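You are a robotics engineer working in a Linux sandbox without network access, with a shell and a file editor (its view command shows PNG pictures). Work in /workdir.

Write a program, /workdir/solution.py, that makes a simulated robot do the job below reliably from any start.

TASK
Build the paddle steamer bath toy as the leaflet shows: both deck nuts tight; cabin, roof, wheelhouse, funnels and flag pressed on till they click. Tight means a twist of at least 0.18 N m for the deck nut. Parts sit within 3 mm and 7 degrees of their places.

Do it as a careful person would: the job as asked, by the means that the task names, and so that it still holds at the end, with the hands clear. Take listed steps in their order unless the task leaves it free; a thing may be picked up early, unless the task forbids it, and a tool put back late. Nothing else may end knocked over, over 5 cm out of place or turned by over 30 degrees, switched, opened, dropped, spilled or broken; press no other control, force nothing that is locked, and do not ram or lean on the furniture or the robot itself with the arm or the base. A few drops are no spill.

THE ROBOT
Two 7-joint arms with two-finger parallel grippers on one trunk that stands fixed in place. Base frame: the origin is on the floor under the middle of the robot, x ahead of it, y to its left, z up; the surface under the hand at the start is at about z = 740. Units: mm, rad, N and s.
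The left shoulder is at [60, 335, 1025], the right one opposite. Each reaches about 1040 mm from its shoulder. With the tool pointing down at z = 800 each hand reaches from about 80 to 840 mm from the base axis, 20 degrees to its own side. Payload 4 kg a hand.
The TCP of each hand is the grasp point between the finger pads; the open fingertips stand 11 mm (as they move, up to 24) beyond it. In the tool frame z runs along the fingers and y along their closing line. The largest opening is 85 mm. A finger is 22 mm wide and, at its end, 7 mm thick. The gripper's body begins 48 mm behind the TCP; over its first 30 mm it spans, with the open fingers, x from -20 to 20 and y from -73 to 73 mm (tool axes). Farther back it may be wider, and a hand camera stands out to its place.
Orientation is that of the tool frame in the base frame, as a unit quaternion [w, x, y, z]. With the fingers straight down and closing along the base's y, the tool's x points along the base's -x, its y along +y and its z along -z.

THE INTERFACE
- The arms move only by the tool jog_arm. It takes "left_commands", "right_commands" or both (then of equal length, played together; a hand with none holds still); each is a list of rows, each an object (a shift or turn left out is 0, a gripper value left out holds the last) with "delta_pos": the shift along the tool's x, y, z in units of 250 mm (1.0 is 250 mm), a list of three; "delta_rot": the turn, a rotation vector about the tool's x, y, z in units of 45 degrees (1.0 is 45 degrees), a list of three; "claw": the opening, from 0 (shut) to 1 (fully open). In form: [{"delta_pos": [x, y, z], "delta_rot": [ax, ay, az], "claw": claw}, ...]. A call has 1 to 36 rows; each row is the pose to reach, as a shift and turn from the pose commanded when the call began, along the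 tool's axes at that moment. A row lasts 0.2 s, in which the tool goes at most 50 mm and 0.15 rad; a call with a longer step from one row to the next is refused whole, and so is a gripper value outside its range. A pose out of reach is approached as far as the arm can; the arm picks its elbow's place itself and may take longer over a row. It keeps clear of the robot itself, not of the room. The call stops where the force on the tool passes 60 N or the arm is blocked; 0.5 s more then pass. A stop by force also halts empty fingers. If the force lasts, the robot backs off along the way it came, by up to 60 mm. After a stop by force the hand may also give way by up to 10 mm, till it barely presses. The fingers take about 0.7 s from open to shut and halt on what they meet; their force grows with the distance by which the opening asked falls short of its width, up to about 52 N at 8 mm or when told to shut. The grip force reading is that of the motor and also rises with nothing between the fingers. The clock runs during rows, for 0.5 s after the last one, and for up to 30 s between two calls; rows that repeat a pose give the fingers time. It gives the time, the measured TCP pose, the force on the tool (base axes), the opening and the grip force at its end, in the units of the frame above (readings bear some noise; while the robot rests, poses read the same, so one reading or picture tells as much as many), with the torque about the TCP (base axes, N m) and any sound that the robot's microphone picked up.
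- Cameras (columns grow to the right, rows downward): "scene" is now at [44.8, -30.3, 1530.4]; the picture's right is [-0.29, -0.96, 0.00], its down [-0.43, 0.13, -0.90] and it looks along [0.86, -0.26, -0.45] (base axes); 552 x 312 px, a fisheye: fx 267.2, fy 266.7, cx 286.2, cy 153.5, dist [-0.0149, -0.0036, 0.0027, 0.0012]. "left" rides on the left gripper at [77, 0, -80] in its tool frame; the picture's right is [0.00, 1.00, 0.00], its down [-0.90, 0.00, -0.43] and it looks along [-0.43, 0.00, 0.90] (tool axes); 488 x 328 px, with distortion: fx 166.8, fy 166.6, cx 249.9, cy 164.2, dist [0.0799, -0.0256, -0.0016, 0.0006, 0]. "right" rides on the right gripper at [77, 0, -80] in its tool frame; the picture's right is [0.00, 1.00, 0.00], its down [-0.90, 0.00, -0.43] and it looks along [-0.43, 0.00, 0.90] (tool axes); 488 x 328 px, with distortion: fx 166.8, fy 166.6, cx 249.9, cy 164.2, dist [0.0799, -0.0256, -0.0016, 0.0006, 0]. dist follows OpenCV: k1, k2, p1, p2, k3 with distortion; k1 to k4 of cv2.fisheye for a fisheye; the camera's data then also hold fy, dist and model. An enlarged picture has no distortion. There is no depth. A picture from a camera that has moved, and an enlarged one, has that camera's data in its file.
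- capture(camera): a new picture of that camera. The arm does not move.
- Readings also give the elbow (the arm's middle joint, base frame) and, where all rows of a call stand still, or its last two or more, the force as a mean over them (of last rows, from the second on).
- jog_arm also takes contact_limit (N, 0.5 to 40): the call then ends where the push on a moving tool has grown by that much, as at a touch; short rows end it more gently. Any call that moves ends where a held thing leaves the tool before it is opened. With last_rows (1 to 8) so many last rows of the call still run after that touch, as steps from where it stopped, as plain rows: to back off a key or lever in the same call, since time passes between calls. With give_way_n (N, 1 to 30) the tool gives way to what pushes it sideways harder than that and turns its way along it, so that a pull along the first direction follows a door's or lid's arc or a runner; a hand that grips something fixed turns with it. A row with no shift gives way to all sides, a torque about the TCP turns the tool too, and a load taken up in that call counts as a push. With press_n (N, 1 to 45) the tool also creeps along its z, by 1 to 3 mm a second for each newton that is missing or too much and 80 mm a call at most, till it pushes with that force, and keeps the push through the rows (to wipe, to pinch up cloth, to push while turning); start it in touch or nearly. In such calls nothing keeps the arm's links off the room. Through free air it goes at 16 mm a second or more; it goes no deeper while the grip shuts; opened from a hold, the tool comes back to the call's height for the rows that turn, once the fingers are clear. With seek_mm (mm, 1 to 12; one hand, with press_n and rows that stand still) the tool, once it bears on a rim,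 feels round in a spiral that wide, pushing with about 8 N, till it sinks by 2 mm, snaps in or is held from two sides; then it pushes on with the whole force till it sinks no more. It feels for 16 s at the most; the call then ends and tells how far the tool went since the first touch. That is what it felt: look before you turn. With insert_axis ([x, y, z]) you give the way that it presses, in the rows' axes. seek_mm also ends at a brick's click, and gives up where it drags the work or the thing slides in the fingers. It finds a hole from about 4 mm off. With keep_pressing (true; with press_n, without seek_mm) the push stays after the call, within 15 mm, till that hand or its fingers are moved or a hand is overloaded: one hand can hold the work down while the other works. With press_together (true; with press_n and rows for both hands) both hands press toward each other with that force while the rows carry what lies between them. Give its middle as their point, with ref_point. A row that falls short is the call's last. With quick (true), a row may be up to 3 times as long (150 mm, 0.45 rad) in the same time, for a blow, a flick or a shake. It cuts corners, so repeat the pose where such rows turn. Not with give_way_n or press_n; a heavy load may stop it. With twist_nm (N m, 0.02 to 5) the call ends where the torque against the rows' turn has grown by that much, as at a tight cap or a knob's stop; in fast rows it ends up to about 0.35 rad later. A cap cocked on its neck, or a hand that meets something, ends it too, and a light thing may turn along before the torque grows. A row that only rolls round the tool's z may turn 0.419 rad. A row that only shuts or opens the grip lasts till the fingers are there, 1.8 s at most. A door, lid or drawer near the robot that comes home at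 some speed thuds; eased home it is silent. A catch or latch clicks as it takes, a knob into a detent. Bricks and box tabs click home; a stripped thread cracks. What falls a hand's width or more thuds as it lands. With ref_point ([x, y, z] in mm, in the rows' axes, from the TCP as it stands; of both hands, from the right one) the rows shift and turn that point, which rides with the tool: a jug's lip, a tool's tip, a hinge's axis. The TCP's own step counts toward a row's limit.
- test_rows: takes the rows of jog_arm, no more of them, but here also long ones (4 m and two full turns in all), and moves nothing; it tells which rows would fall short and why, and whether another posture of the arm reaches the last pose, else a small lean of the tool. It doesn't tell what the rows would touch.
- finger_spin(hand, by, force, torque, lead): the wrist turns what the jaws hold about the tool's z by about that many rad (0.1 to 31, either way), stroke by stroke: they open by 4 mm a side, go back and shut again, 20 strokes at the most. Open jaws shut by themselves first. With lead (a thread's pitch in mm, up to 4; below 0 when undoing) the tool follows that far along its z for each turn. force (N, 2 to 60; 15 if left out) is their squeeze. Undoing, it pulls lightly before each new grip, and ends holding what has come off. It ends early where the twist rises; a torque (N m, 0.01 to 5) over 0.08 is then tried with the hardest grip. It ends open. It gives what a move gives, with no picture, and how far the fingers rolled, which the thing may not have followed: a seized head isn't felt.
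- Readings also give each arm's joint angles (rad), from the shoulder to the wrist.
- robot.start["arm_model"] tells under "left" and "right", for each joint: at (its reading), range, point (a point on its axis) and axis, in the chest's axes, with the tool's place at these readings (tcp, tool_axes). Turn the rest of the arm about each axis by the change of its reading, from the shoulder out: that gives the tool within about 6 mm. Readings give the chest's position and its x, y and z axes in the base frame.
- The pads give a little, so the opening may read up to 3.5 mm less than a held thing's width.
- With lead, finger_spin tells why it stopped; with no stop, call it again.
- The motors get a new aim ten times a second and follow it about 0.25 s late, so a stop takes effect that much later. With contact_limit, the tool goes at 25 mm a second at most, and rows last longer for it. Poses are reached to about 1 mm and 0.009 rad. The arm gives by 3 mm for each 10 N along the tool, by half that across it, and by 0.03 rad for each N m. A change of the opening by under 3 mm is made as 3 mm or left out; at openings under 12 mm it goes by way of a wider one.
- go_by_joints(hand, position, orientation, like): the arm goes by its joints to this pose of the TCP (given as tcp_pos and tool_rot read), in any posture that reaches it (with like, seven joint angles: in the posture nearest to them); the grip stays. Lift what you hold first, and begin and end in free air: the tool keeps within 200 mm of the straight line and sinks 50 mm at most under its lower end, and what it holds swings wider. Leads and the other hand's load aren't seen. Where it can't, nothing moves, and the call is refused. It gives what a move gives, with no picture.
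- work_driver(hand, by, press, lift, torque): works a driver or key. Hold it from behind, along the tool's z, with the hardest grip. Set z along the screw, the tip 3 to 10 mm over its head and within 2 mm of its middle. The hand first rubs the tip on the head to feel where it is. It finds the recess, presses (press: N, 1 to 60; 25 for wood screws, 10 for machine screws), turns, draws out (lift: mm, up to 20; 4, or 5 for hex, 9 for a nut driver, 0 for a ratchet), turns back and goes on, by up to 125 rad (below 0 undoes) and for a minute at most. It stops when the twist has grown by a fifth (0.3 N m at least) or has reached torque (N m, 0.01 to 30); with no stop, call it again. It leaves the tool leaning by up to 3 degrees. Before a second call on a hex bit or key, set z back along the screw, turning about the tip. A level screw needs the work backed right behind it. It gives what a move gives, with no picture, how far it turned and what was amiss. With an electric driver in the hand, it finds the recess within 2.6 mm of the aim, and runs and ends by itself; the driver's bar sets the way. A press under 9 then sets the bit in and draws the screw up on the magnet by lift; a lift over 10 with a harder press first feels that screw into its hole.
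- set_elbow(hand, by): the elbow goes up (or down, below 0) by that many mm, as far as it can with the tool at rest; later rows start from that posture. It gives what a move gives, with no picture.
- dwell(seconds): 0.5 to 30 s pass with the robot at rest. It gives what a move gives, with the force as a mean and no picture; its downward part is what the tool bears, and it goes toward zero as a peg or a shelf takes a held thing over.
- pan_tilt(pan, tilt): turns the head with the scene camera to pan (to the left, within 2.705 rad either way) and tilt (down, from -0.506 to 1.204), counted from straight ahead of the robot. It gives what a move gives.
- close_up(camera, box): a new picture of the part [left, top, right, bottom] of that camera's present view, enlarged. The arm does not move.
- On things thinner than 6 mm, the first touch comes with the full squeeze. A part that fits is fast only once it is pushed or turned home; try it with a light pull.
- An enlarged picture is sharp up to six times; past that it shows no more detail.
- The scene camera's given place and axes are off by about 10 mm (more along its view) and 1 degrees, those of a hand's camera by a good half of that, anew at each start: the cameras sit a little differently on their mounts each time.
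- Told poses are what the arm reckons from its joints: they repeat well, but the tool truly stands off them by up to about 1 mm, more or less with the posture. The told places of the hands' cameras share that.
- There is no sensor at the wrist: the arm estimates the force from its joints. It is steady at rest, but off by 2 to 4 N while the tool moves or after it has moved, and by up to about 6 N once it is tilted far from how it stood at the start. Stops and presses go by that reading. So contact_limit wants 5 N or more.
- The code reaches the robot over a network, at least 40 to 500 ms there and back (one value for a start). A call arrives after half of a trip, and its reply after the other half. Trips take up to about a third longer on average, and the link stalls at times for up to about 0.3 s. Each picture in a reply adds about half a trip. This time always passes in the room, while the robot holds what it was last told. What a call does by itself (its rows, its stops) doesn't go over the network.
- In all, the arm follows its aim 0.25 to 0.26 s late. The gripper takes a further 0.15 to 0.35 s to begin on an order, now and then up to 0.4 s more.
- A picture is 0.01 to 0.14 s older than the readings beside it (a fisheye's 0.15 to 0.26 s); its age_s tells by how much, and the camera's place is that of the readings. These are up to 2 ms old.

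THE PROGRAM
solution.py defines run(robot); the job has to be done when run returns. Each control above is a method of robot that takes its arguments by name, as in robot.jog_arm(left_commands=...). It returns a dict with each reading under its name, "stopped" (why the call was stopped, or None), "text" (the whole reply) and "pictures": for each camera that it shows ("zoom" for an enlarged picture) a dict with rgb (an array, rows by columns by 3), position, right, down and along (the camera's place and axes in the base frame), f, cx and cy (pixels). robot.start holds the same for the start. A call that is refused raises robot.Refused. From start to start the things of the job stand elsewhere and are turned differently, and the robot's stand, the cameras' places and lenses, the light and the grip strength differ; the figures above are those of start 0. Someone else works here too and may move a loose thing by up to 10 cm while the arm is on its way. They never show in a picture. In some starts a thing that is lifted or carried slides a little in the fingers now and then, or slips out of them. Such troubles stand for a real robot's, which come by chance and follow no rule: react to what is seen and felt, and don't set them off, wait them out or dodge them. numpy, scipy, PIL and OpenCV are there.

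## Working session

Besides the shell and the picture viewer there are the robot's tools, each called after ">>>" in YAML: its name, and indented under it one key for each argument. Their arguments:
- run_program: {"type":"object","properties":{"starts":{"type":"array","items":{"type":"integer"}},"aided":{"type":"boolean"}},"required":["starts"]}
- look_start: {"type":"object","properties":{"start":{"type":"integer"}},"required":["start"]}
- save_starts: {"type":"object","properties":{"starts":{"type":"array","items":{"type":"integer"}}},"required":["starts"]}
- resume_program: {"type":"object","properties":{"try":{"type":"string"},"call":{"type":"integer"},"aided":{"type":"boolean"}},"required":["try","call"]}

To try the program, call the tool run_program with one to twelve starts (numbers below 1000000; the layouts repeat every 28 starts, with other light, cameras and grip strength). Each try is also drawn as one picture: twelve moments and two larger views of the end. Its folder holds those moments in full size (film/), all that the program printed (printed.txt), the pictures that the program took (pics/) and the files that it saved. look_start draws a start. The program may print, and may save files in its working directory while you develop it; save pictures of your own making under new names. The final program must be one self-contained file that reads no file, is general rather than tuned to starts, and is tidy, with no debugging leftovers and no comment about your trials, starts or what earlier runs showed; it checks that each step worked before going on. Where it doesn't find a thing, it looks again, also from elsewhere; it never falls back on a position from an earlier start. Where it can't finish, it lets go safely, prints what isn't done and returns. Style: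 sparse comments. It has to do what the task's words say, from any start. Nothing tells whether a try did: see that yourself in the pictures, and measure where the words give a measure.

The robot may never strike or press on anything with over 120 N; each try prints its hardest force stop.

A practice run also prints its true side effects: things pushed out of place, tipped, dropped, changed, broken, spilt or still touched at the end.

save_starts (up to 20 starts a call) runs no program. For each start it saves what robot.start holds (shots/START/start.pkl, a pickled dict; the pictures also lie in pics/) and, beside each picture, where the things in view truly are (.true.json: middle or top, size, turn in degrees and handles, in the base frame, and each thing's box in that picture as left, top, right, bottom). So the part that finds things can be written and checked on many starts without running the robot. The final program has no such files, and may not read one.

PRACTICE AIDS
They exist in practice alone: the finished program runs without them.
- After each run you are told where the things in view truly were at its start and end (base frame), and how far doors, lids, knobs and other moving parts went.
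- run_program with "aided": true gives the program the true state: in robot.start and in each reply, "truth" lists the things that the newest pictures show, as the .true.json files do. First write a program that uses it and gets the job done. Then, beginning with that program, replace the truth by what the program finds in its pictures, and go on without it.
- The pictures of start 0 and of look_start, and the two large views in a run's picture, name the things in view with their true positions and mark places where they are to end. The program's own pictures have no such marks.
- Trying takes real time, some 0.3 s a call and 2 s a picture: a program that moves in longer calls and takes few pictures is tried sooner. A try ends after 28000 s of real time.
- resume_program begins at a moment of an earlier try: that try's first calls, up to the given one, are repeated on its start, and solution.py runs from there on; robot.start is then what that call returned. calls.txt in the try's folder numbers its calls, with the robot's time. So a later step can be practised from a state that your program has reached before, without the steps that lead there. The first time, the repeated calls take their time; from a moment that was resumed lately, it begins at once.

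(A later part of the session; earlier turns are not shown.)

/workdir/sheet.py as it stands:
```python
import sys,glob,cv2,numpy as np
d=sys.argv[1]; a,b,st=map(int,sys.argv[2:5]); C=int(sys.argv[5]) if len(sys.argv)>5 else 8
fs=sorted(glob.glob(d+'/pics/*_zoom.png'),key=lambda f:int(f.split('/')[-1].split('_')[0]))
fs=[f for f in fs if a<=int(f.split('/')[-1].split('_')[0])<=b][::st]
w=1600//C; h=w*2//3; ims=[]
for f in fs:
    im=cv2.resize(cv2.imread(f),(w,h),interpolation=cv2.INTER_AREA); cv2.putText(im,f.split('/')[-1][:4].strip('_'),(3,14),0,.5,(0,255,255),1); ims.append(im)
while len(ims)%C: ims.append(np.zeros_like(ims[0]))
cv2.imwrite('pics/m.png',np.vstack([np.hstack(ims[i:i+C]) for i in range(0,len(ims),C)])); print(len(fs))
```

View /workdir/pics/m.png

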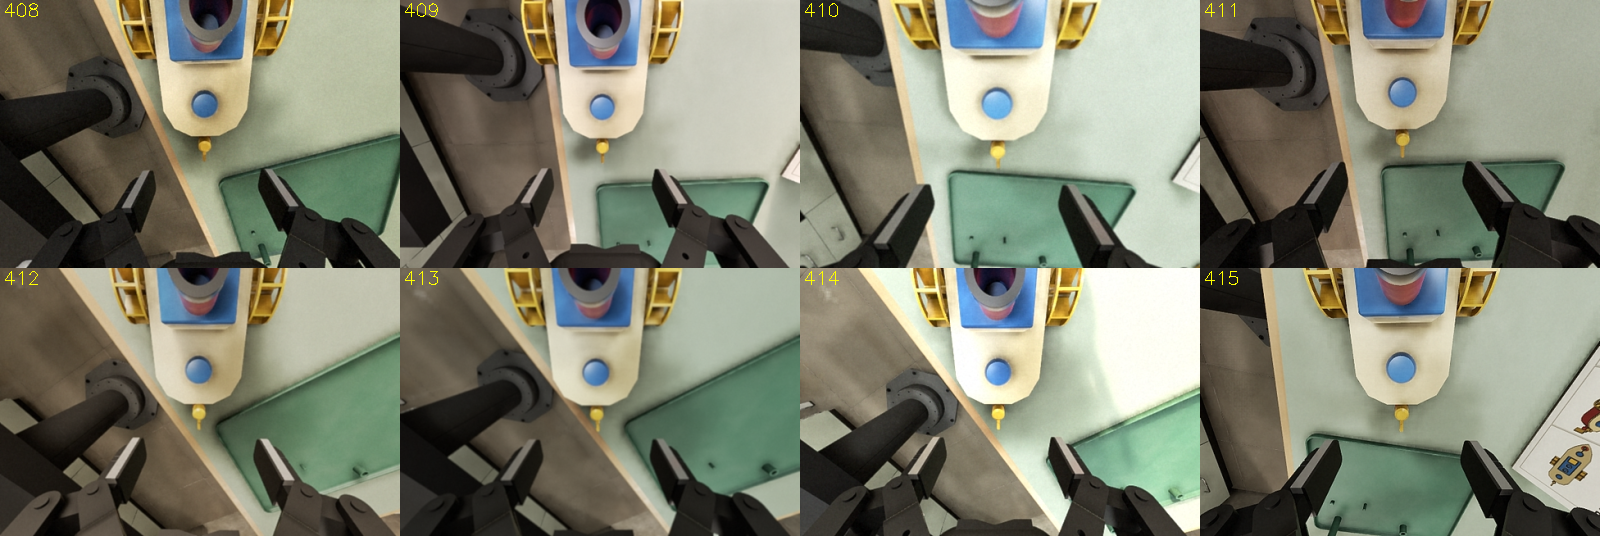

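>>> run_program:
  starts: [416,417,418,419,420,421]

```text
start 416: the program ran to its end; ended at 1812 s after 852 calls; force stops 0; side effects: none; picture: runs/042_start416/film.png
truly, at the start (base frame, mm): steamer hull middle [655.0, 1.0, 770.0], turned 23.0 degrees; ballast block middle [580.0, 157.0, 753.0], turned 169.0 degrees; paddle wheel axle middle [741.0, 273.0, 773.0], turned -89.0 degrees; steamer deck middle [692.0, 384.0, 754.0], turned 1.0 degrees; steamer mast middle [725.0, -398.0, 793.0], turned -90.0 degrees; lookout basket middle [567.0, -220.0, 751.0], turned -71.0 degrees; steamer rudder middle [622.0, -355.0, 749.0], turned -76.0 degrees; deck nut middle [606.0, -145.0, 748.0], turned 64.0 degrees; deck nut middle [577.0, -286.0, 752.0], turned -90.0 degrees; steamer cabin middle [788.0, -258.0, 762.0], turned -90.0 degrees; cabin roof middle [705.0, -258.0, 754.0], turned -90.0 degrees; steamer wheelhouse middle [863.0, -284.0, 753.0], turned -17.0 degrees; steamer funnel middle [624.0, -212.0, 755.0], turned 89.0 degrees; steamer funnel middle [624.0, -267.0, 755.0], turned -51.0 degrees; mast flag middle [662.0, -334.0, 748.0], turned 31.0 degrees; green toy tray middle [685.0, -310.0, 760.0], turned -90.0 degrees
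truly, at the end (base frame, mm): steamer hull middle [607.0, 15.0, 770.0], turned -121.0 degrees; ballast block middle [623.0, 41.0, 758.0], turned 59.0 degrees; paddle wheel axle middle [595.0, -4.0, 773.0], turned -121.0 degrees; steamer deck middle [611.0, 21.0, 792.0], turned -121.0 degrees; steamer mast middle [668.0, 118.0, 836.0], turned -151.0 degrees; lookout basket middle [668.0, 118.0, 854.0], turned -133.0 degrees; steamer rudder middle [529.0, -116.0, 771.0], turned -121.0 degrees; deck nut middle [647.0, 84.0, 795.0], turned -43.0 degrees; deck nut middle [559.0, -66.0, 795.0], turned -37.0 degrees; steamer cabin middle [603.0, 8.0, 805.0], turned -121.0 degrees; cabin roof middle [603.0, 8.0, 828.0], turned -121.0 degrees; steamer wheelhouse middle [620.0, 37.0, 841.0], turned 59.0 degrees; steamer funnel middle [586.0, -21.0, 850.0], turned 178.0 degrees; steamer funnel middle [602.0, 7.0, 850.0], turned 179.0 degrees; mast flag middle [663.0, 109.0, 880.0], turned -122.0 degrees
Trying again: the left arm stopped in row 6 (left hand): the held thing left the tool; the commanded pose is now the measured one
The steamer is built.

start 417: the program ran to its end; ended at 1691 s after 862 calls; force stops 0; side effects: none; picture: runs/042_start417/film.png
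truly, at the start (base frame, mm): steamer hull middle [714.0, 26.0, 770.0], turned -87.0 degrees; ballast block middle [596.0, 165.0, 753.0], turned 124.0 degrees; paddle wheel axle middle [730.0, 266.0, 771.0], turned -169.0 degrees; steamer deck middle [658.0, 402.0, 754.0], turned 5.0 degrees; steamer mast middle [725.0, -398.0, 793.0], turned -90.0 degrees; lookout basket middle [681.0, -397.0, 751.0], turned -139.0 degrees; steamer rudder middle [568.0, -129.0, 745.0], turned 145.0 degrees; deck nut middle [612.0, -344.0, 752.0], turned -124.0 degrees; deck nut middle [594.0, -287.0, 752.0], turned 106.0 degrees; steamer cabin middle [788.0, -258.0, 762.0], turned -90.0 degrees; cabin roof middle [705.0, -258.0, 754.0], turned -90.0 degrees; steamer wheelhouse middle [900.0, -378.0, 753.0], turned -97.0 degrees; steamer funnel middle [670.0, -159.0, 751.0], turned -110.0 degrees; steamer funnel middle [635.0, -284.0, 766.0], turned -90.0 degrees; mast flag middle [741.0, -346.0, 748.0], turned 151.0 degrees; grey toy tray middle [663.0, 350.0, 745.0], turned -85.0 degrees
truly, at the end (base frame, mm): steamer hull middle [604.0, 30.0, 770.0], turned -116.0 degrees; ballast block middle [618.0, 58.0, 758.0], turned 64.0 degrees; paddle wheel axle middle [594.0, 10.0, 773.0], turned 64.0 degrees; steamer deck middle [608.0, 37.0, 792.0], turned -116.0 degrees; steamer mast middle [657.0, 137.0, 836.0], turned -110.0 degrees; lookout basket middle [657.0, 137.0, 854.0], turned -113.0 degrees; steamer rudder middle [537.0, -106.0, 771.0], turned -116.0 degrees; deck nut middle [562.0, -54.0, 795.0], turned 122.0 degrees; deck nut middle [639.0, 102.0, 795.0], turned 158.0 degrees; steamer cabin middle [601.0, 23.0, 805.0], turned -116.0 degrees; cabin roof middle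 [601.0, 23.0, 828.0], turned -116.0 degrees; steamer wheelhouse middle [615.0, 53.0, 841.0], turned -116.0 degrees; steamer funnel middle [586.0, -7.0, 850.0], turned -173.0 degrees; steamer funnel middle [600.0, 21.0, 850.0], turned -132.0 degrees; mast flag middle [653.0, 128.0, 880.0], turned -116.0 degrees
The steamer is built.

start 418: the program ran to its end; ended at 1816 s after 830 calls; force stops 0; side effects: none; picture: runs/042_start418/film.png
truly, at the start (base frame, mm): steamer hull middle [680.0, 4.0, 770.0], turned -8.0 degrees; ballast block middle [575.0, 154.0, 753.0], turned -100.0 degrees; paddle wheel axle middle [743.0, 282.0, 773.0], turned -87.0 degrees; steamer deck middle [691.0, 391.0, 754.0], turned 3.0 degrees; steamer mast middle [724.0, -389.0, 793.0], turned -94.0 degrees; lookout basket middle [580.0, -326.0, 751.0], turned -94.0 degrees; steamer rudder middle [598.0, -379.0, 771.0], turned -4.0 degrees; deck nut middle [587.0, -210.0, 752.0], turned -94.0 degrees; deck nut middle [584.0, -268.0, 752.0], turned -94.0 degrees; steamer cabin middle [796.0, -253.0, 762.0], turned -94.0 degrees; cabin roof middle [713.0, -248.0, 754.0], turned -94.0 degrees; steamer wheelhouse middle [857.0, -379.0, 753.0], turned -36.0 degrees; steamer funnel middle [706.0, -339.0, 755.0], turned -159.0 degrees; steamer funnel middle [632.0, -209.0, 755.0], turned -126.0 degrees; mast flag middle [661.0, -325.0, 748.0], turned 56.0 degrees; green toy tray middle [690.0, -299.0, 760.0], turned -94.0 degrees
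truly, at the end (base frame, mm): steamer hull middle [613.0, -17.0, 770.0], turned -122.0 degrees; ballast block middle [629.0, 9.0, 758.0], turned -123.0 degrees; paddle wheel axle middle [601.0, -36.0, 773.0], turned -122.0 degrees; steamer deck middle [617.0, -11.0, 792.0], turned -123.0 degrees; steamer mast middle [677.0, 83.0, 836.0], turned -44.0 degrees; lookout basket middle [678.0, 83.0, 854.0], turned -36.0 degrees; steamer rudder middle [532.0, -147.0, 771.0], turned -120.0 degrees; deck nut middle [656.0, 50.0, 795.0], turned 135.0 degrees; deck nut middle [563.0, -97.0, 795.0], turned 178.0 degrees; steamer cabin middle [609.0, -24.0, 805.0], turned -123.0 degrees; cabin roof middle [609.0, -24.0, 828.0], turned -123.0 degrees; steamer wheelhouse middle [627.0, 4.0, 841.0], turned 57.0 degrees; steamer funnel middle [608.0, -26.0, 850.0], turned 177.0 degrees; steamer funnel middle [590.0, -52.0, 850.0], turned -154.0 degrees; mast flag middle [672.0, 75.0, 880.0], turned -124.0 degrees
Trying again: the fingers met something above the wheelhouse
Trying again: the fingers missed the wheelhouse
Trying again: the fingers missed the wheelhouse
The steamer is built.

start 419: the program ran to its end; ended at 1772 s after 848 calls; force stops 0; side effects: none; picture: runs/042_start419/film.png
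truly, at the start (base frame, mm): steamer hull middle [675.0, -78.0, 770.0], turned -4.0 degrees; ballast block middle [571.0, 105.0, 753.0], turned 23.0 degrees; paddle wheel axle middle [699.0, 139.0, 771.0], turned -17.0 degrees; steamer deck middle [674.0, 337.0, 754.0], turned -6.0 degrees; steamer mast middle [725.0, -448.0, 793.0], turned -90.0 degrees; lookout basket middle [660.0, -444.0, 751.0], turned -93.0 degrees; steamer rudder middle [598.0, -446.0, 771.0], turned 0.0 degrees; deck nut middle [577.0, -278.0, 752.0], turned -90.0 degrees; deck nut middle [609.0, -207.0, 748.0], turned -157.0 degrees; steamer cabin middle [882.0, -392.0, 758.0], turned -58.0 degrees; cabin roof middle [705.0, -308.0, 754.0], turned -90.0 degrees; steamer wheelhouse middle [774.0, -384.0, 757.0], turned -99.0 degrees; steamer funnel middle [671.0, -205.0, 751.0], turned -36.0 degrees; steamer funnel middle [636.0, -303.0, 755.0], turned -63.0 degrees; mast flag middle [643.0, -264.0, 748.0], turned -156.0 degrees; green toy tray middle [685.0, -360.0, 760.0], turned -90.0 degrees
truly, at the end (base frame, mm): steamer hull middle [601.0, -49.0, 770.0], turned -107.0 degrees; ballast block middle [610.0, -20.0, 758.0], turned 73.0 degrees; paddle wheel axle middle [595.0, -71.0, 773.0], turned -107.0 degrees; steamer deck middle [603.0, -42.0, 792.0], turned -107.0 degrees; steamer mast middle [637.0, 65.0, 836.0], turned 38.0 degrees; lookout basket middle [636.0, 65.0, 854.0], turned -177.0 degrees; steamer rudder middle [557.0, -195.0, 771.0], turned -107.0 degrees; deck nut middle [624.0, 27.0, 795.0], turned 17.0 degrees; deck nut middle [574.0, -139.0, 795.0], turned 166.0 degrees; steamer cabin middle [599.0, -57.0, 805.0], turned 73.0 degrees; cabin roof middle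 [599.0, -57.0, 828.0], turned -107.0 degrees; steamer wheelhouse middle [609.0, -25.0, 841.0], turned -107.0 degrees; steamer funnel middle [598.0, -59.0, 850.0], turned 177.0 degrees; steamer funnel middle [589.0, -89.0, 850.0], turned -168.0 degrees; mast flag middle [634.0, 55.0, 880.0], turned -107.0 degrees
Trying again: the fingers met something above the cabin
Trying again: the fingers missed the flag
The steamer is built.

start 420: the program ran to its end; ended at 1629 s after 839 calls; force stops 0; side effects: none; picture: runs/042_start420/film.png
truly, at the start (base frame, mm): steamer hull middle [652.0, -35.0, 770.0], turned -9.0 degrees; ballast block middle [588.0, 243.0, 757.0], turned -79.0 degrees; paddle wheel axle middle [714.0, 277.0, 773.0], turned -80.0 degrees; steamer deck middle [699.0, 376.0, 754.0], turned 1.0 degrees; steamer mast middle [716.0, -401.0, 793.0], turned -90.0 degrees; lookout basket middle [568.0, -347.0, 751.0], turned -90.0 degrees; steamer rudder middle [669.0, -397.0, 749.0], turned -59.0 degrees; deck nut middle [588.0, -175.0, 748.0], turned 135.0 degrees; deck nut middle [568.0, -289.0, 752.0], turned -90.0 degrees; steamer cabin middle [945.0, -292.0, 758.0], turned 25.0 degrees; cabin roof middle [731.0, -298.0, 754.0], turned -22.0 degrees; steamer wheelhouse middle [789.0, -382.0, 757.0], turned -76.0 degrees; steamer funnel middle [727.0, -213.0, 755.0], turned -87.0 degrees; steamer funnel middle [699.0, -157.0, 751.0], turned 75.0 degrees; mast flag middle [633.0, -305.0, 748.0], turned 173.0 degrees; grey toy tray middle [700.0, 324.0, 745.0], turned -89.0 degrees
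truly, at the end (base frame, mm): steamer hull middle [613.0, 27.0, 770.0], turned -122.0 degrees; ballast block middle [630.0, 54.0, 758.0], turned -122.0 degrees; paddle wheel axle middle [602.0, 8.0, 773.0], turned -122.0 degrees; steamer deck middle [618.0, 34.0, 792.0], turned -123.0 degrees; steamer mast middle [678.0, 128.0, 836.0], turned -100.0 degrees; lookout basket middle [678.0, 128.0, 854.0], turned -163.0 degrees; steamer rudder middle [533.0, -102.0, 771.0], turned -122.0 degrees; deck nut middle [563.0, -52.0, 795.0], turned -67.0 degrees; deck nut middle [656.0, 95.0, 795.0], turned 151.0 degrees; steamer cabin middle [610.0, 21.0, 805.0], turned 57.0 degrees; cabin roof middle [610.0, 21.0, 828.0], turned -122.0 degrees; steamer wheelhouse middle [628.0, 49.0, 841.0], turned 57.0 degrees; steamer funnel middle [609.0, 19.0, 850.0], turned 163.0 degrees; steamer funnel middle [592.0, -8.0, 850.0], turned -168.0 degrees; mast flag middle [673.0, 120.0, 880.0], turned -123.0 degrees
Trying again: the left arm stopped in row 6 (left hand): the held thing left the tool; the commanded pose is now the measured one
The steamer is built.

start 421: the program ran to its end; ended at 1618 s after 836 calls; force stops 0; side effects: none; picture: runs/042_start421/film.png
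truly, at the start (base frame, mm): steamer hull middle [713.0, 73.0, 770.0], turned 123.0 degrees; ballast block middle [578.0, 348.0, 757.0], turned -93.0 degrees; paddle wheel axle middle [726.0, 339.0, 773.0], turned -93.0 degrees; steamer deck middle [685.0, 453.0, 754.0], turned -3.0 degrees; steamer mast middle [725.0, -348.0, 793.0], turned -90.0 degrees; lookout basket middle [577.0, -294.0, 751.0], turned -90.0 degrees; steamer rudder middle [598.0, -346.0, 771.0], turned 0.0 degrees; deck nut middle [571.0, -159.0, 752.0], turned 6.0 degrees; deck nut middle [577.0, -236.0, 752.0], turned -90.0 degrees; steamer cabin middle [788.0, -208.0, 762.0], turned -90.0 degrees; cabin roof middle [705.0, -208.0, 754.0], turned -90.0 degrees; steamer wheelhouse middle [891.0, -191.0, 753.0], turned -22.0 degrees; steamer funnel middle [720.0, -290.0, 755.0], turned -14.0 degrees; steamer funnel middle [706.0, -128.0, 751.0], turned 90.0 degrees; mast flag middle [630.0, -255.0, 748.0], turned 171.0 degrees; green toy tray middle [685.0, -260.0, 760.0], turned -90.0 degrees
truly, at the end (base frame, mm): steamer hull middle [599.0, 89.0, 770.0], turned -92.0 degrees; ballast block middle [599.0, 119.0, 758.0], turned 88.0 degrees; paddle wheel axle middle [598.0, 66.0, 773.0], turned 88.0 degrees; steamer deck middle [599.0, 97.0, 792.0], turned -92.0 degrees; steamer mast middle [603.0, 209.0, 836.0], turned -9.0 degrees; lookout basket middle [604.0, 209.0, 854.0], turned -5.0 degrees; steamer rudder middle [594.0, -64.0, 771.0], turned -92.0 degrees; deck nut middle [596.0, -5.0, 795.0], turned -61.0 degrees; deck nut middle [601.0, 169.0, 795.0], turned -169.0 degrees; steamer cabin middle [598.0, 82.0, 805.0], turned -92.0 degrees; cabin roof middle [598.0, 82.0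, 828.0], turned -92.0 degrees; steamer wheelhouse middle [600.0, 115.0, 841.0], turned 88.0 degrees; steamer funnel middle [598.0, 80.0, 850.0], turned 179.0 degrees; steamer funnel middle [597.0, 48.0, 850.0], turned -151.0 degrees; mast flag middle [603.0, 199.0, 880.0], turned -92.0 degrees
The steamer is built.
```

```bash
cd /workdir && cmp solution.py final_040.py && python3 chk.py <<'E'
416 : steamer hull middle [607.0, 15.0, 770.0], turned -121.0 degrees; ballast block middle [623.0, 41.0, 758.0], turned 59.0 degrees; paddle wheel axle middle [595.0, -4.0, 773.0], turned -121.0 degrees; steamer deck middle [611.0, 21.0, 792.0], turned -121.0 degrees; steamer mast middle [668.0, 118.0, 836.0], turned -151.0 degrees; lookout basket middle [668.0, 118.0, 854.0], turned -133.0 degrees; steamer rudder middle [529.0, -116.0, 771.0], turned -121.0 degrees; deck nut middle [647.0, 84.0, 795.0], turned -43.0 degrees; deck nut middle [559.0, -66.0, 795.0], turned -37.0 degrees; steamer cabin middle [603.0, 8.0, 805.0], turned -121.0 degrees; cabin roof middle [603.0, 8.0, 828.0], turned -121.0 degrees; steamer wheelhouse middle [620.0, 37.0, 841.0], turned 59.0 degrees; steamer funnel middle [586.0, -21.0, 850.0], turned 178.0 degrees; steamer funnel middle [602.0, 7.0, 850.0], turned 179.0 degrees; mast flag middle [663.0, 109.0, 880.0], turned -122.0 degrees
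417 : steamer hull middle [604.0, 30.0, 770.0], turned -116.0 degrees; ballast block middle [618.0, 58.0, 758.0], turned 64.0 degrees; paddle wheel axle middle [594.0, 10.0, 773.0], turned 64.0 degrees; steamer deck middle [608.0, 37.0, 792.0], turned -116.0 degrees; steamer mast middle [657.0, 137.0, 836.0], turned -110.0 degrees; lookout basket middle [657.0, 137.0, 854.0], turned -113.0 degrees; steamer rudder middle [537.0, -106.0, 771.0], turned -116.0 degrees; deck nut middle [562.0, -54.0, 795.0], turned 122.0 degrees; deck nut middle [639.0, 102.0, 795.0], turned 158.0 degrees; steamer cabin middle [601.0, 23.0, 805.0], turned -116.0 degrees; cabin roof middle [601.0, 23.0, 828.0], turned -116.0 degrees; steamer wheelhouse middle [615.0, 53.0, 841.0], turned -116.0 degrees; steamer funnel middle [586.0, -7.0, 850.0], turned -173.0 degrees; steamer funnel middle [600.0, 21.0, 850.0], turned -132.0 degrees; mast flag middle [653.0, 128.0, 880.0], turned -116.0 degrees
418 : steamer hull middle [613.0, -17.0, 770.0], turned -122.0 degrees; ballast block middle [629.0, 9.0, 758.0], turned -123.0 degrees; paddle wheel axle middle [601.0, -36.0, 773.0], turned -122.0 degrees; steamer deck middle [617.0, -11.0, 792.0], turned -123.0 degrees; steamer mast middle [677.0, 83.0, 836.0], turned -44.0 degrees; lookout basket middle [678.0, 83.0, 854.0], turned -36.0 degrees; steamer rudder middle [532.0, -147.0, 771.0], turned -120.0 degrees; deck nut middle [656.0, 50.0, 795.0], turned 135.0 degrees; deck nut middle [563.0, -97.0, 795.0], turned 178.0 degrees; steamer cabin middle [609.0, -24.0, 805.0], turned -123.0 degrees; cabin roof middle [609.0, -24.0, 828.0], turned -123.0 degrees; steamer wheelhouse middle [627.0, 4.0, 841.0], turned 57.0 degrees; steamer funnel middle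 [608.0, -26.0, 850.0], turned 177.0 degrees; steamer funnel middle [590.0, -52.0, 850.0], turned -154.0 degrees; mast flag middle [672.0, 75.0, 880.0], turned -124.0 degrees
419 : steamer hull middle [601.0, -49.0, 770.0], turned -107.0 degrees; ballast block middle [610.0, -20.0, 758.0], turned 73.0 degrees; paddle wheel axle middle [595.0, -71.0, 773.0], turned -107.0 degrees; steamer deck middle [603.0, -42.0, 792.0], turned -107.0 degrees; steamer mast middle [637.0, 65.0, 836.0], turned 38.0 degrees; lookout basket middle [636.0, 65.0, 854.0], turned -177.0 degrees; steamer rudder middle [557.0, -195.0, 771.0], turned -107.0 degrees; deck nut middle [624.0, 27.0, 795.0], turned 17.0 degrees; deck nut middle [574.0, -139.0, 795.0], turned 166.0 degrees; steamer cabin middle [599.0, -57.0, 805.0], turned 73.0 degrees; cabin roof middle [599.0, -57.0, 828.0], turned -107.0 degrees; steamer wheelhouse middle [609.0, -25.0, 841.0], turned -107.0 degrees; steamer funnel middle [598.0, -59.0, 850.0], turned 177.0 degrees; steamer funnel middle [589.0, -89.0, 850.0], turned -168.0 degrees; mast flag middle [634.0, 55.0, 880.0], turned -107.0 degrees
420 : steamer hull middle [613.0, 27.0, 770.0], turned -122.0 degrees; ballast block middle [630.0, 54.0, 758.0], turned -122.0 degrees; paddle wheel axle middle [602.0, 8.0, 773.0], turned -122.0 degrees; steamer deck middle [618.0, 34.0, 792.0], turned -123.0 degrees; steamer mast middle [678.0, 128.0, 836.0], turned -100.0 degrees; lookout basket middle [678.0, 128.0, 854.0], turned -163.0 degrees; steamer rudder middle [533.0, -102.0, 771.0], turned -122.0 degrees; deck nut middle [563.0, -52.0, 795.0], turned -67.0 degrees; deck nut middle [656.0, 95.0, 795.0], turned 151.0 degrees; steamer cabin middle [610.0, 21.0, 805.0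], turned 57.0 degrees; cabin roof middle [610.0, 21.0, 828.0], turned -122.0 degrees; steamer wheelhouse middle [628.0, 49.0, 841.0], turned 57.0 degrees; steamer funnel middle [609.0, 19.0, 850.0], turned 163.0 degrees; steamer funnel middle [592.0, -8.0, 850.0], turned -168.0 degrees; mast flag middle [673.0, 120.0, 880.0], turned -123.0 degrees
421 : steamer hull middle [599.0, 89.0, 770.0], turned -92.0 degrees; ballast block middle [599.0, 119.0, 758.0], turned 88.0 degrees; paddle wheel axle middle [598.0, 66.0, 773.0], turned 88.0 degrees; steamer deck middle [599.0, 97.0, 792.0], turned -92.0 degrees; steamer mast middle [603.0, 209.0, 836.0], turned -9.0 degrees; lookout basket middle [604.0, 209.0, 854.0], turned -5.0 degrees; steamer rudder middle [594.0, -64.0, 771.0], turned -92.0 degrees; deck nut middle [596.0, -5.0, 795.0], turned -61.0 degrees; deck nut middle [601.0, 169.0, 795.0], turned -169.0 degrees; steamer cabin middle [598.0, 82.0, 805.0], turned -92.0 degrees; cabin roof middle [598.0, 82.0, 828.0], turned -92.0 degrees; steamer wheelhouse middle [600.0, 115.0, 841.0], turned 88.0 degrees; steamer funnel middle [598.0, 80.0, 850.0], turned 179.0 degrees; steamer funnel middle [597.0, 48.0, 850.0], turned -151.0 degrees; mast flag middle [603.0, 199.0, 880.0], turned -92.0 degrees
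E
python3 sheet.py runs/042_start418 540 650 1 8
```

```text
416  14 parts; worst 1.4 mm (steamer wheelhouse), 1.3 deg (mast flag)
417  14 parts; worst 1.5 mm (steamer wheelhouse), 0.3 deg (ballast block)
418  14 parts; worst 1.9 mm (steamer wheelhouse), 2.4 deg (steamer rudder)
419  14 parts; worst 1.8 mm (steamer wheelhouse), 0.1 deg (ballast block)
420  14 parts; worst 2.0 mm (steamer rudder), 0.6 deg (steamer cabin)
421  14 parts; worst 1.5 mm (ballast block), 0.0 deg (ballast block)
35
```

View /workdir/pics/m.png

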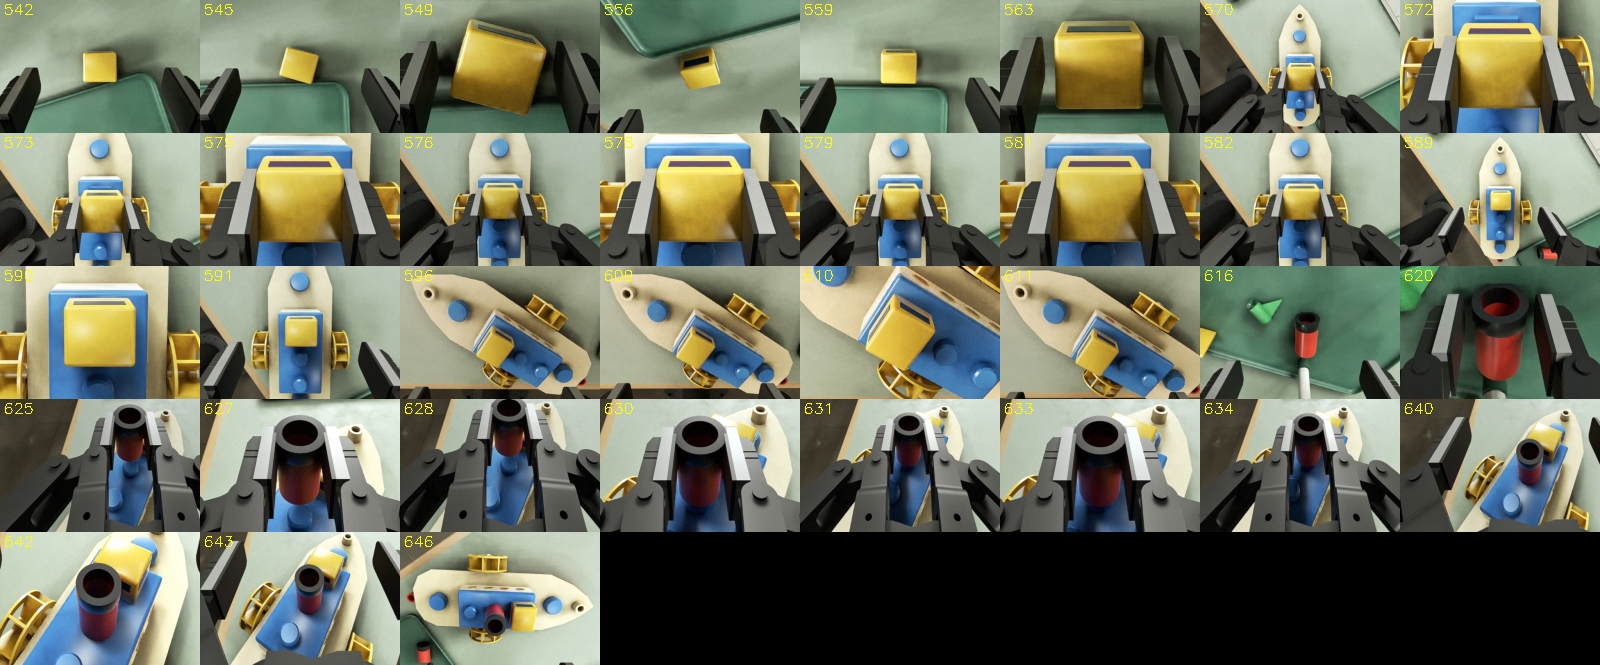

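>>> run_program:
  starts: [422,423,424,425,426,427]

```text
start 422: the program ran to its end; ended at 2060 s after 965 calls; force stops 0; side effects: none; picture: runs/043_start422/film.png
truly, at the start (base frame, mm): steamer hull middle [678.0, 11.0, 770.0], turned -24.0 degrees; ballast block middle [594.0, 234.0, 757.0], turned -92.0 degrees; paddle wheel axle middle [742.0, 226.0, 773.0], turned -92.0 degrees; steamer deck middle [701.0, 339.0, 754.0], turned -2.0 degrees; steamer mast middle [725.0, -398.0, 793.0], turned -90.0 degrees; lookout basket middle [577.0, -344.0, 751.0], turned -90.0 degrees; steamer rudder middle [663.0, -408.0, 752.0], turned 174.0 degrees; deck nut middle [587.0, -214.0, 752.0], turned 163.0 degrees; deck nut middle [593.0, -290.0, 752.0], turned 50.0 degrees; steamer cabin middle [788.0, -258.0, 762.0], turned -90.0 degrees; cabin roof middle [705.0, -258.0, 754.0], turned -90.0 degrees; steamer wheelhouse middle [876.0, -339.0, 753.0], turned 39.0 degrees; steamer funnel middle [701.0, -167.0, 751.0], turned -121.0 degrees; steamer funnel middle [618.0, -155.0, 751.0], turned -73.0 degrees; mast flag middle [652.0, -317.0, 748.0], turned -178.0 degrees; green toy tray middle [685.0, -310.0, 760.0], turned -90.0 degrees
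truly, at the end (base frame, mm): steamer hull middle [613.0, 14.0, 770.0], turned -123.0 degrees; ballast block middle [629.0, 40.0, 758.0], turned -122.0 degrees; paddle wheel axle middle [600.0, -4.0, 773.0], turned -123.0 degrees; steamer deck middle [616.0, 21.0, 792.0], turned -122.0 degrees; steamer mast middle [677.0, 115.0, 836.0], turned -4.0 degrees; lookout basket middle [677.0, 116.0, 854.0], turned 64.0 degrees; steamer rudder middle [530.0, -114.0, 771.0], turned -123.0 degrees; deck nut middle [656.0, 82.0, 795.0], turned 100.0 degrees; deck nut middle [562.0, -65.0, 795.0], turned 89.0 degrees; steamer cabin middle [608.0, 8.0, 805.0], turned -123.0 degrees; cabin roof middle [608.0, 8.0, 828.0], turned -123.0 degrees; steamer wheelhouse middle [626.0, 36.0, 841.0], turned 57.0 degrees; steamer funnel middle [590.0, -21.0, 850.0], turned 177.0 degrees; steamer funnel middle [607.0, 6.0, 850.0], turned 133.0 degrees; mast flag middle [671.0, 107.0, 880.0], turned -123.0 degrees
Trying again: the views of the hull don't agree
Trying again: the views of the hull don't agree
Trying again: the views of the hull don't agree
Trying again: the views of the hull don't agree
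Trying again: the views of the hull don't agree
Trying again: the right arm stopped in row 6 (right hand): the held thing left the tool; the commanded pose is now the measured one
Trying again: the boat is not where it was
The steamer is built.

start 423: the program ran to its end; ended at 2118 s after 886 calls; force stops 0; side effects: none; picture: runs/043_start423/film.png
truly, at the start (base frame, mm): steamer hull middle [698.0, 144.0, 770.0], turned -56.0 degrees; ballast block middle [577.0, 367.0, 757.0], turned -90.0 degrees; paddle wheel axle middle [713.0, 394.0, 773.0], turned -89.0 degrees; steamer deck middle [665.0, 505.0, 754.0], turned 1.0 degrees; steamer mast middle [725.0, -298.0, 793.0], turned -90.0 degrees; lookout basket middle [630.0, -53.0, 747.0], turned 115.0 degrees; steamer rudder middle [560.0, -294.0, 751.0], turned 58.0 degrees; deck nut middle [577.0, -128.0, 752.0], turned -90.0 degrees; deck nut middle [582.0, -207.0, 752.0], turned 93.0 degrees; steamer cabin middle [775.0, -220.0, 762.0], turned 84.0 degrees; cabin roof middle [705.0, -158.0, 754.0], turned -90.0 degrees; steamer wheelhouse middle [979.0, -176.0, 753.0], turned 46.0 degrees; steamer funnel middle [722.0, -59.0, 751.0], turned 108.0 degrees; steamer funnel middle [631.0, -253.0, 755.0], turned -146.0 degrees; mast flag middle [678.0, -252.0, 748.0], turned -19.0 degrees; grey toy tray middle [667.0, 454.0, 745.0], turned -89.0 degrees
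truly, at the end (base frame, mm): steamer hull middle [581.0, 122.0, 770.0], turned -106.0 degrees; ballast block middle [590.0, 151.0, 758.0], turned -106.0 degrees; paddle wheel axle middle [576.0, 100.0, 773.0], turned -106.0 degrees; steamer deck middle [584.0, 129.0, 792.0], turned -106.0 degrees; steamer mast middle [614.0, 237.0, 836.0], turned 65.0 degrees; lookout basket middle [614.0, 236.0, 854.0], turned 31.0 degrees; steamer rudder middle [541.0, -25.0, 771.0], turned -106.0 degrees; deck nut middle [603.0, 199.0, 795.0], turned 121.0 degrees; deck nut middle [556.0, 31.0, 795.0], turned 52.0 degrees; steamer cabin middle [580.0, 114.0, 805.0], turned -106.0 degrees; cabin roof middle [580.0, 114.0, 828.0], turned -106.0 degrees; steamer wheelhouse middle [589.0, 146.0, 841.0], turned 75.0 degrees; steamer funnel middle [571.0, 82.0, 850.0], turned -170.0 degrees; steamer funnel middle [579.0, 113.0, 850.0], turned 150.0 degrees; mast flag middle [612.0, 227.0, 880.0], turned -106.0 degrees
Trying again: the fingers missed the wheelhouse
Trying again: the mast doesn't line up
Trying again: the fingers missed the rudder
The steamer is built.

start 424: the program ran to its end; ended at 2176 s after 1110 calls; force stops 0; side effects: none; picture: runs/043_start424/film.png
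truly, at the start (base frame, mm): steamer hull middle [683.0, -6.0, 770.0], turned 39.0 degrees; ballast block middle [610.0, 209.0, 757.0], turned 174.0 degrees; paddle wheel axle middle [733.0, 235.0, 773.0], turned -93.0 degrees; steamer deck middle [693.0, 349.0, 754.0], turned -3.0 degrees; steamer mast middle [725.0, -448.0, 793.0], turned -90.0 degrees; lookout basket middle [694.0, -448.0, 751.0], turned -93.0 degrees; steamer rudder middle [575.0, -407.0, 750.0], turned 40.0 degrees; deck nut middle [584.0, -193.0, 748.0], turned 115.0 degrees; deck nut middle [566.0, -304.0, 752.0], turned -171.0 degrees; steamer cabin middle [788.0, -308.0, 762.0], turned -90.0 degrees; cabin roof middle [705.0, -308.0, 754.0], turned -90.0 degrees; steamer wheelhouse middle [874.0, -327.0, 753.0], turned -33.0 degrees; steamer funnel middle [635.0, -278.0, 766.0], turned -90.0 degrees; steamer funnel middle [719.0, -399.0, 755.0], turned -172.0 degrees; mast flag middle [676.0, -395.0, 748.0], turned -153.0 degrees; grey toy tray middle [691.0, 297.0, 745.0], turned -93.0 degrees
truly, at the end (base frame, mm): steamer hull middle [635.0, -13.0, 770.0], turned -81.0 degrees; ballast block middle [630.0, 18.0, 758.0], turned -81.0 degrees; paddle wheel axle middle [638.0, -35.0, 773.0], turned -81.0 degrees; steamer deck middle [634.0, -5.0, 792.0], turned -81.0 degrees; steamer mast middle [617.0, 106.0, 836.0], turned 24.0 degrees; lookout basket middle [617.0, 106.0, 854.0], turned 54.0 degrees; steamer rudder middle [591.0, -410.0, 749.0], turned 38.0 degrees; deck nut middle [649.0, -106.0, 795.0], turned -135.0 degrees; deck nut middle [622.0, 66.0, 795.0], turned -108.0 degrees; steamer cabin middle [636.0, -20.0, 805.0], turned -81.0 degrees; cabin roof middle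 [636.0, -20.0, 828.0], turned -81.0 degrees; steamer wheelhouse middle [631.0, 13.0, 841.0], turned 98.0 degrees; steamer funnel middle [637.0, -22.0, 850.0], turned -81.0 degrees; steamer funnel middle [642.0, -53.0, 850.0], turned -171.0 degrees; mast flag middle [625.0, 112.0, 881.0], turned 37.0 degrees
Trying again: the left arm stopped in row 7 (left hand): the held thing left the tool; the commanded pose is now the measured one
Trying again: the flag is not on the boat
Trying again: the flag is nowhere to be seen
Trying again: the flag is nowhere to be seen
Trying again: the flag is nowhere to be seen
Trying again: the flag is nowhere to be seen
Trying again: the flag is nowhere to be seen
Trying again: the flag is nowhere to be seen
Stopped: the flag is nowhere to be seen. Not done: flag, rudder, last check of the catches.

start 425: the program ran to its end; ended at 1801 s after 875 calls; force stops 0; side effects: none; picture: runs/043_start425/film.png
truly, at the start (base frame, mm): steamer hull middle [680.0, 125.0, 770.0], turned 33.0 degrees; ballast block middle [600.0, 371.0, 757.0], turned -86.0 degrees; paddle wheel axle middle [748.0, 380.0, 773.0], turned -86.0 degrees; steamer deck middle [694.0, 489.0, 754.0], turned 4.0 degrees; steamer mast middle [725.0, -298.0, 793.0], turned -90.0 degrees; lookout basket middle [577.0, -244.0, 751.0], turned -90.0 degrees; steamer rudder middle [679.0, -287.0, 749.0], turned -132.0 degrees; deck nut middle [595.0, -44.0, 748.0], turned -94.0 degrees; deck nut middle [776.0, -298.0, 752.0], turned 81.0 degrees; steamer cabin middle [788.0, -158.0, 762.0], turned -90.0 degrees; cabin roof middle [705.0, -158.0, 754.0], turned -90.0 degrees; steamer wheelhouse middle [866.0, -224.0, 753.0], turned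 -7.0 degrees; steamer funnel middle [619.0, -254.0, 755.0], turned -103.0 degrees; steamer funnel middle [735.0, -240.0, 755.0], turned -62.0 degrees; mast flag middle [687.0, -85.0, 750.0], turned -98.0 degrees; green toy tray middle [685.0, -210.0, 760.0], turned -90.0 degrees
truly, at the end (base frame, mm): steamer hull middle [609.0, 150.0, 770.0], turned -116.0 degrees; ballast block middle [622.0, 179.0, 758.0], turned -116.0 degrees; paddle wheel axle middle [599.0, 130.0, 773.0], turned -116.0 degrees; steamer deck middle [612.0, 158.0, 792.0], turned -116.0 degrees; steamer mast middle [662.0, 258.0, 836.0], turned -117.0 degrees; lookout basket middle [663.0, 257.0, 854.0], turned -146.0 degrees; steamer rudder middle [573.0, -243.0, 749.0], turned 160.0 degrees; deck nut middle [568.0, 66.0, 795.0], turned 172.0 degrees; deck nut middle [644.0, 222.0, 795.0], turned 165.0 degrees; steamer cabin middle [606.0, 144.0, 805.0], turned -116.0 degrees; cabin roof middle [606.0, 144.0, 828.0], turned -116.0 degrees; steamer wheelhouse middle [620.0, 174.0, 841.0], turned 64.0 degrees; steamer funnel middle [591.0, 114.0, 850.0], turned -161.0 degrees; steamer funnel middle [605.0, 142.0, 850.0], turned 151.0 degrees; mast flag middle [685.0, -83.0, 756.0], turned -18.0 degrees
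Trying again: the fingers missed the flag
Trying again: the fingers missed the flag
Trying again: the fingers met something above the flag
Trying again: the flag is not where it was
Trying again: the flag is not where it was
Trying again: the flag is not where it was
Trying again: the flag is not where it was
Stopped: the flag is not where it was. Not done: flag, rudder, last check of the catches.

start 426: the program ran to its end; ended at 1543 s after 772 calls; force stops 0; side effects: none; picture: runs/043_start426/film.png
truly, at the start (base frame, mm): steamer hull middle [673.0, 36.0, 770.0], turned 139.0 degrees; ballast block middle [576.0, 270.0, 757.0], turned -33.0 degrees; paddle wheel axle middle [700.0, 282.0, 773.0], turned -91.0 degrees; steamer deck middle [656.0, 395.0, 754.0], turned -1.0 degrees; steamer mast middle [714.0, -405.0, 793.0], turned -92.0 degrees; lookout basket middle [603.0, -217.0, 751.0], turned 68.0 degrees; steamer rudder middle [661.0, -401.0, 749.0], turned -158.0 degrees; deck nut middle [595.0, -290.0, 752.0], turned 172.0 degrees; deck nut middle [575.0, -141.0, 748.0], turned -142.0 degrees; steamer cabin middle [782.0, -267.0, 762.0], turned -92.0 degrees; cabin roof middle [699.0, -264.0, 754.0], turned -92.0 degrees; steamer wheelhouse middle [868.0, -277.0, 753.0], turned -78.0 degrees; steamer funnel middle [658.0, -161.0, 751.0], turned 92.0 degrees; steamer funnel middle [750.0, -373.0, 755.0], turned 16.0 degrees; mast flag middle [716.0, -361.0, 748.0], turned -88.0 degrees; grey toy tray middle [656.0, 343.0, 745.0], turned -91.0 degrees
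truly, at the end (base frame, mm): steamer hull middle [608.0, 73.0, 770.0], turned -121.0 degrees; ballast block middle [624.0, 100.0, 758.0], turned -121.0 degrees; paddle wheel axle middle [597.0, 54.0, 773.0], turned -121.0 degrees; steamer deck middle [612.0, 79.0, 792.0], turned -121.0 degrees; steamer mast middle [670.0, 175.0, 836.0], turned -20.0 degrees; lookout basket middle [670.0, 175.0, 854.0], turned 80.0 degrees; steamer rudder middle [528.0, -57.0, 771.0], turned -122.0 degrees; deck nut middle [649.0, 142.0, 795.0], turned 63.0 degrees; deck nut middle [559.0, -7.0, 795.0], turned -87.0 degrees; steamer cabin middle [604.0, 66.0, 805.0], turned -121.0 degrees; cabin roof middle [604.0, 66.0, 828.0], turned -121.0 degrees; steamer wheelhouse middle [621.0, 95.0, 841.0], turned -121.0 degrees; steamer funnel middle [603.0, 65.0, 850.0], turned 178.0 degrees; steamer funnel middle [586.0, 37.0, 850.0], turned -167.0 degrees; mast flag middle [665.0, 166.0, 880.0], turned -122.0 degrees
The steamer is built.

start 427: the program ran to its end; ended at 560 s after 278 calls; force stops 0; side effects: none; picture: runs/043_start427/film.png
truly, at the start (base frame, mm): steamer hull middle [676.0, 31.0, 770.0], turned 178.0 degrees; ballast block middle [583.0, 174.0, 753.0], turned 72.0 degrees; paddle wheel axle middle [728.0, 278.0, 773.0], turned -87.0 degrees; steamer deck middle [676.0, 387.0, 754.0], turned 3.0 degrees; steamer mast middle [725.0, -398.0, 793.0], turned -90.0 degrees; lookout basket middle [590.0, -311.0, 751.0], turned 160.0 degrees; steamer rudder middle [598.0, -396.0, 771.0], turned 0.0 degrees; deck nut middle [577.0, -228.0, 752.0], turned -90.0 degrees; deck nut middle [582.0, -145.0, 748.0], turned 34.0 degrees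; steamer cabin middle [788.0, -258.0, 762.0], turned -90.0 degrees; cabin roof middle [705.0, -258.0, 754.0], turned -90.0 degrees; steamer wheelhouse middle [793.0, -370.0, 757.0], turned -90.0 degrees; steamer funnel middle [674.0, -368.0, 755.0], turned 65.0 degrees; steamer funnel middle [625.0, -207.0, 755.0], turned 88.0 degrees; mast flag middle [642.0, -152.0, 744.0], turned 89.0 degrees
truly, at the end (base frame, mm): steamer hull middle [593.0, 94.0, 789.0], turned -90.0 degrees; ballast block middle [583.0, 173.0, 753.0], turned 73.0 degrees; paddle wheel axle middle [766.0, 282.0, 773.0], turned -85.0 degrees; steamer deck middle [710.0, 389.0, 754.0], turned 5.0 degrees; steamer mast middle [725.0, -398.0, 793.0], turned -90.0 degrees; lookout basket middle [590.0, -311.0, 751.0], turned 160.0 degrees; steamer rudder middle [598.0, -396.0, 771.0], turned 0.0 degrees; deck nut middle [577.0, -228.0, 752.0], turned -90.0 degrees; deck nut middle [582.0, -145.0, 748.0], turned 34.0 degrees; steamer cabin middle [788.0, -258.0, 762.0], turned -90.0 degrees; cabin roof middle [705.0, -258.0, 754.0], turned -90.0 degrees; steamer wheelhouse middle [793.0, -370.0, 757.0], turned -90.0 degrees; steamer funnel middle [674.0, -368.0, 755.0], turned 65.0 degrees; steamer funnel middle [625.0, -207.0, 755.0], turned 88.0 degrees; mast flag middle [642.0, -152.0, 744.0], turned 89.0 degrees
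Trying again: the boat is not where it was
Trying again: the hull is off its berth
Trying again: the boat is not where it was
Trying again: the boat is not where it was
Trying again: the boat is not where it was
Trying again: the ballast block is not where it was
Trying again: there is no clear way to the ballast block
Trying again: the ballast block is not where it was
Trying again: the fingers missed the ballast block
Trying again: the fingers missed the ballast block
Trying again: there is no clear way to the ballast block
Trying again: there is no clear way to the ballast block
Stopped: there is no clear way to the ballast block. Not done: ballast block, paddle wheel axle, deck, deck nut, deck nut, cabin, cabin roof, wheelhouse, funnel, funnel, mast, lookout basket, flag, rudder, last check of the catches.
```

```bash
cd /workdir
python3 sheet.py runs/043_start427 0 150 1 8
```

```text
49
```

View /workdir/pics/m.png

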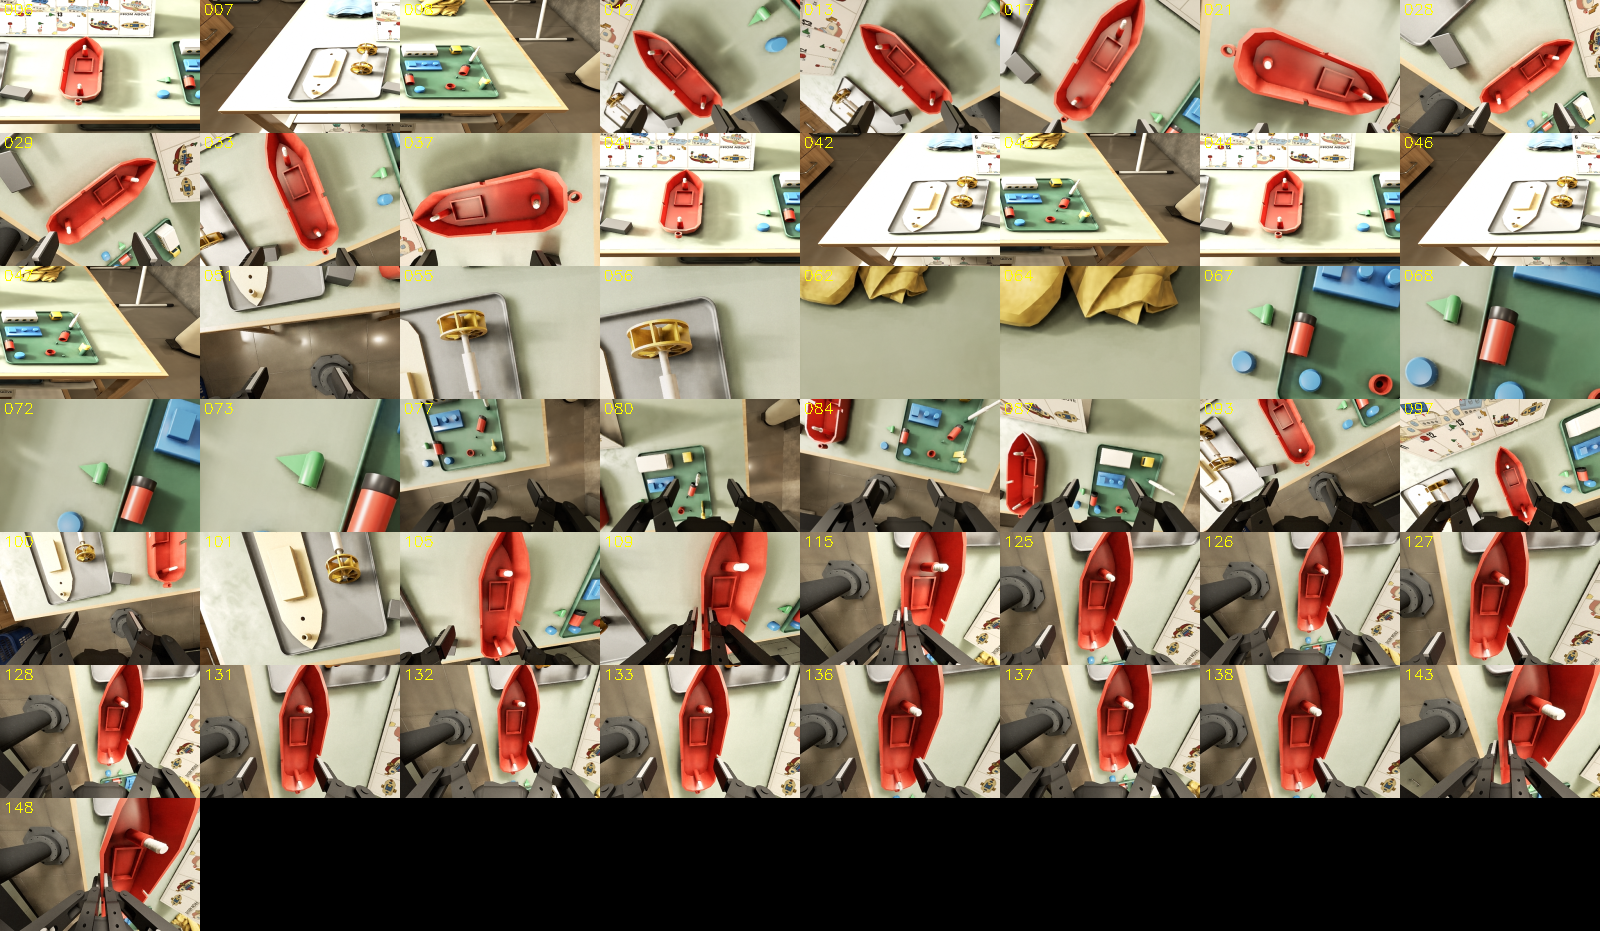

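```bash
cd /workdir && ls runs/043_start424/pics | grep -c png; ls runs/043_start424/pics | grep zoom.png | sort -n | tail -1;  ls runs/043_start425/pics | grep zoom.png | sort -n | tail -1; python3 sheet.py runs/043_start424 770 900 1 9; cp pics/m.png pics/m1.png; python3 sheet.py runs/043_start425 790 1000 1 9
```

```text
374
1172_zoom.png
933_zoom.png
41
55
```

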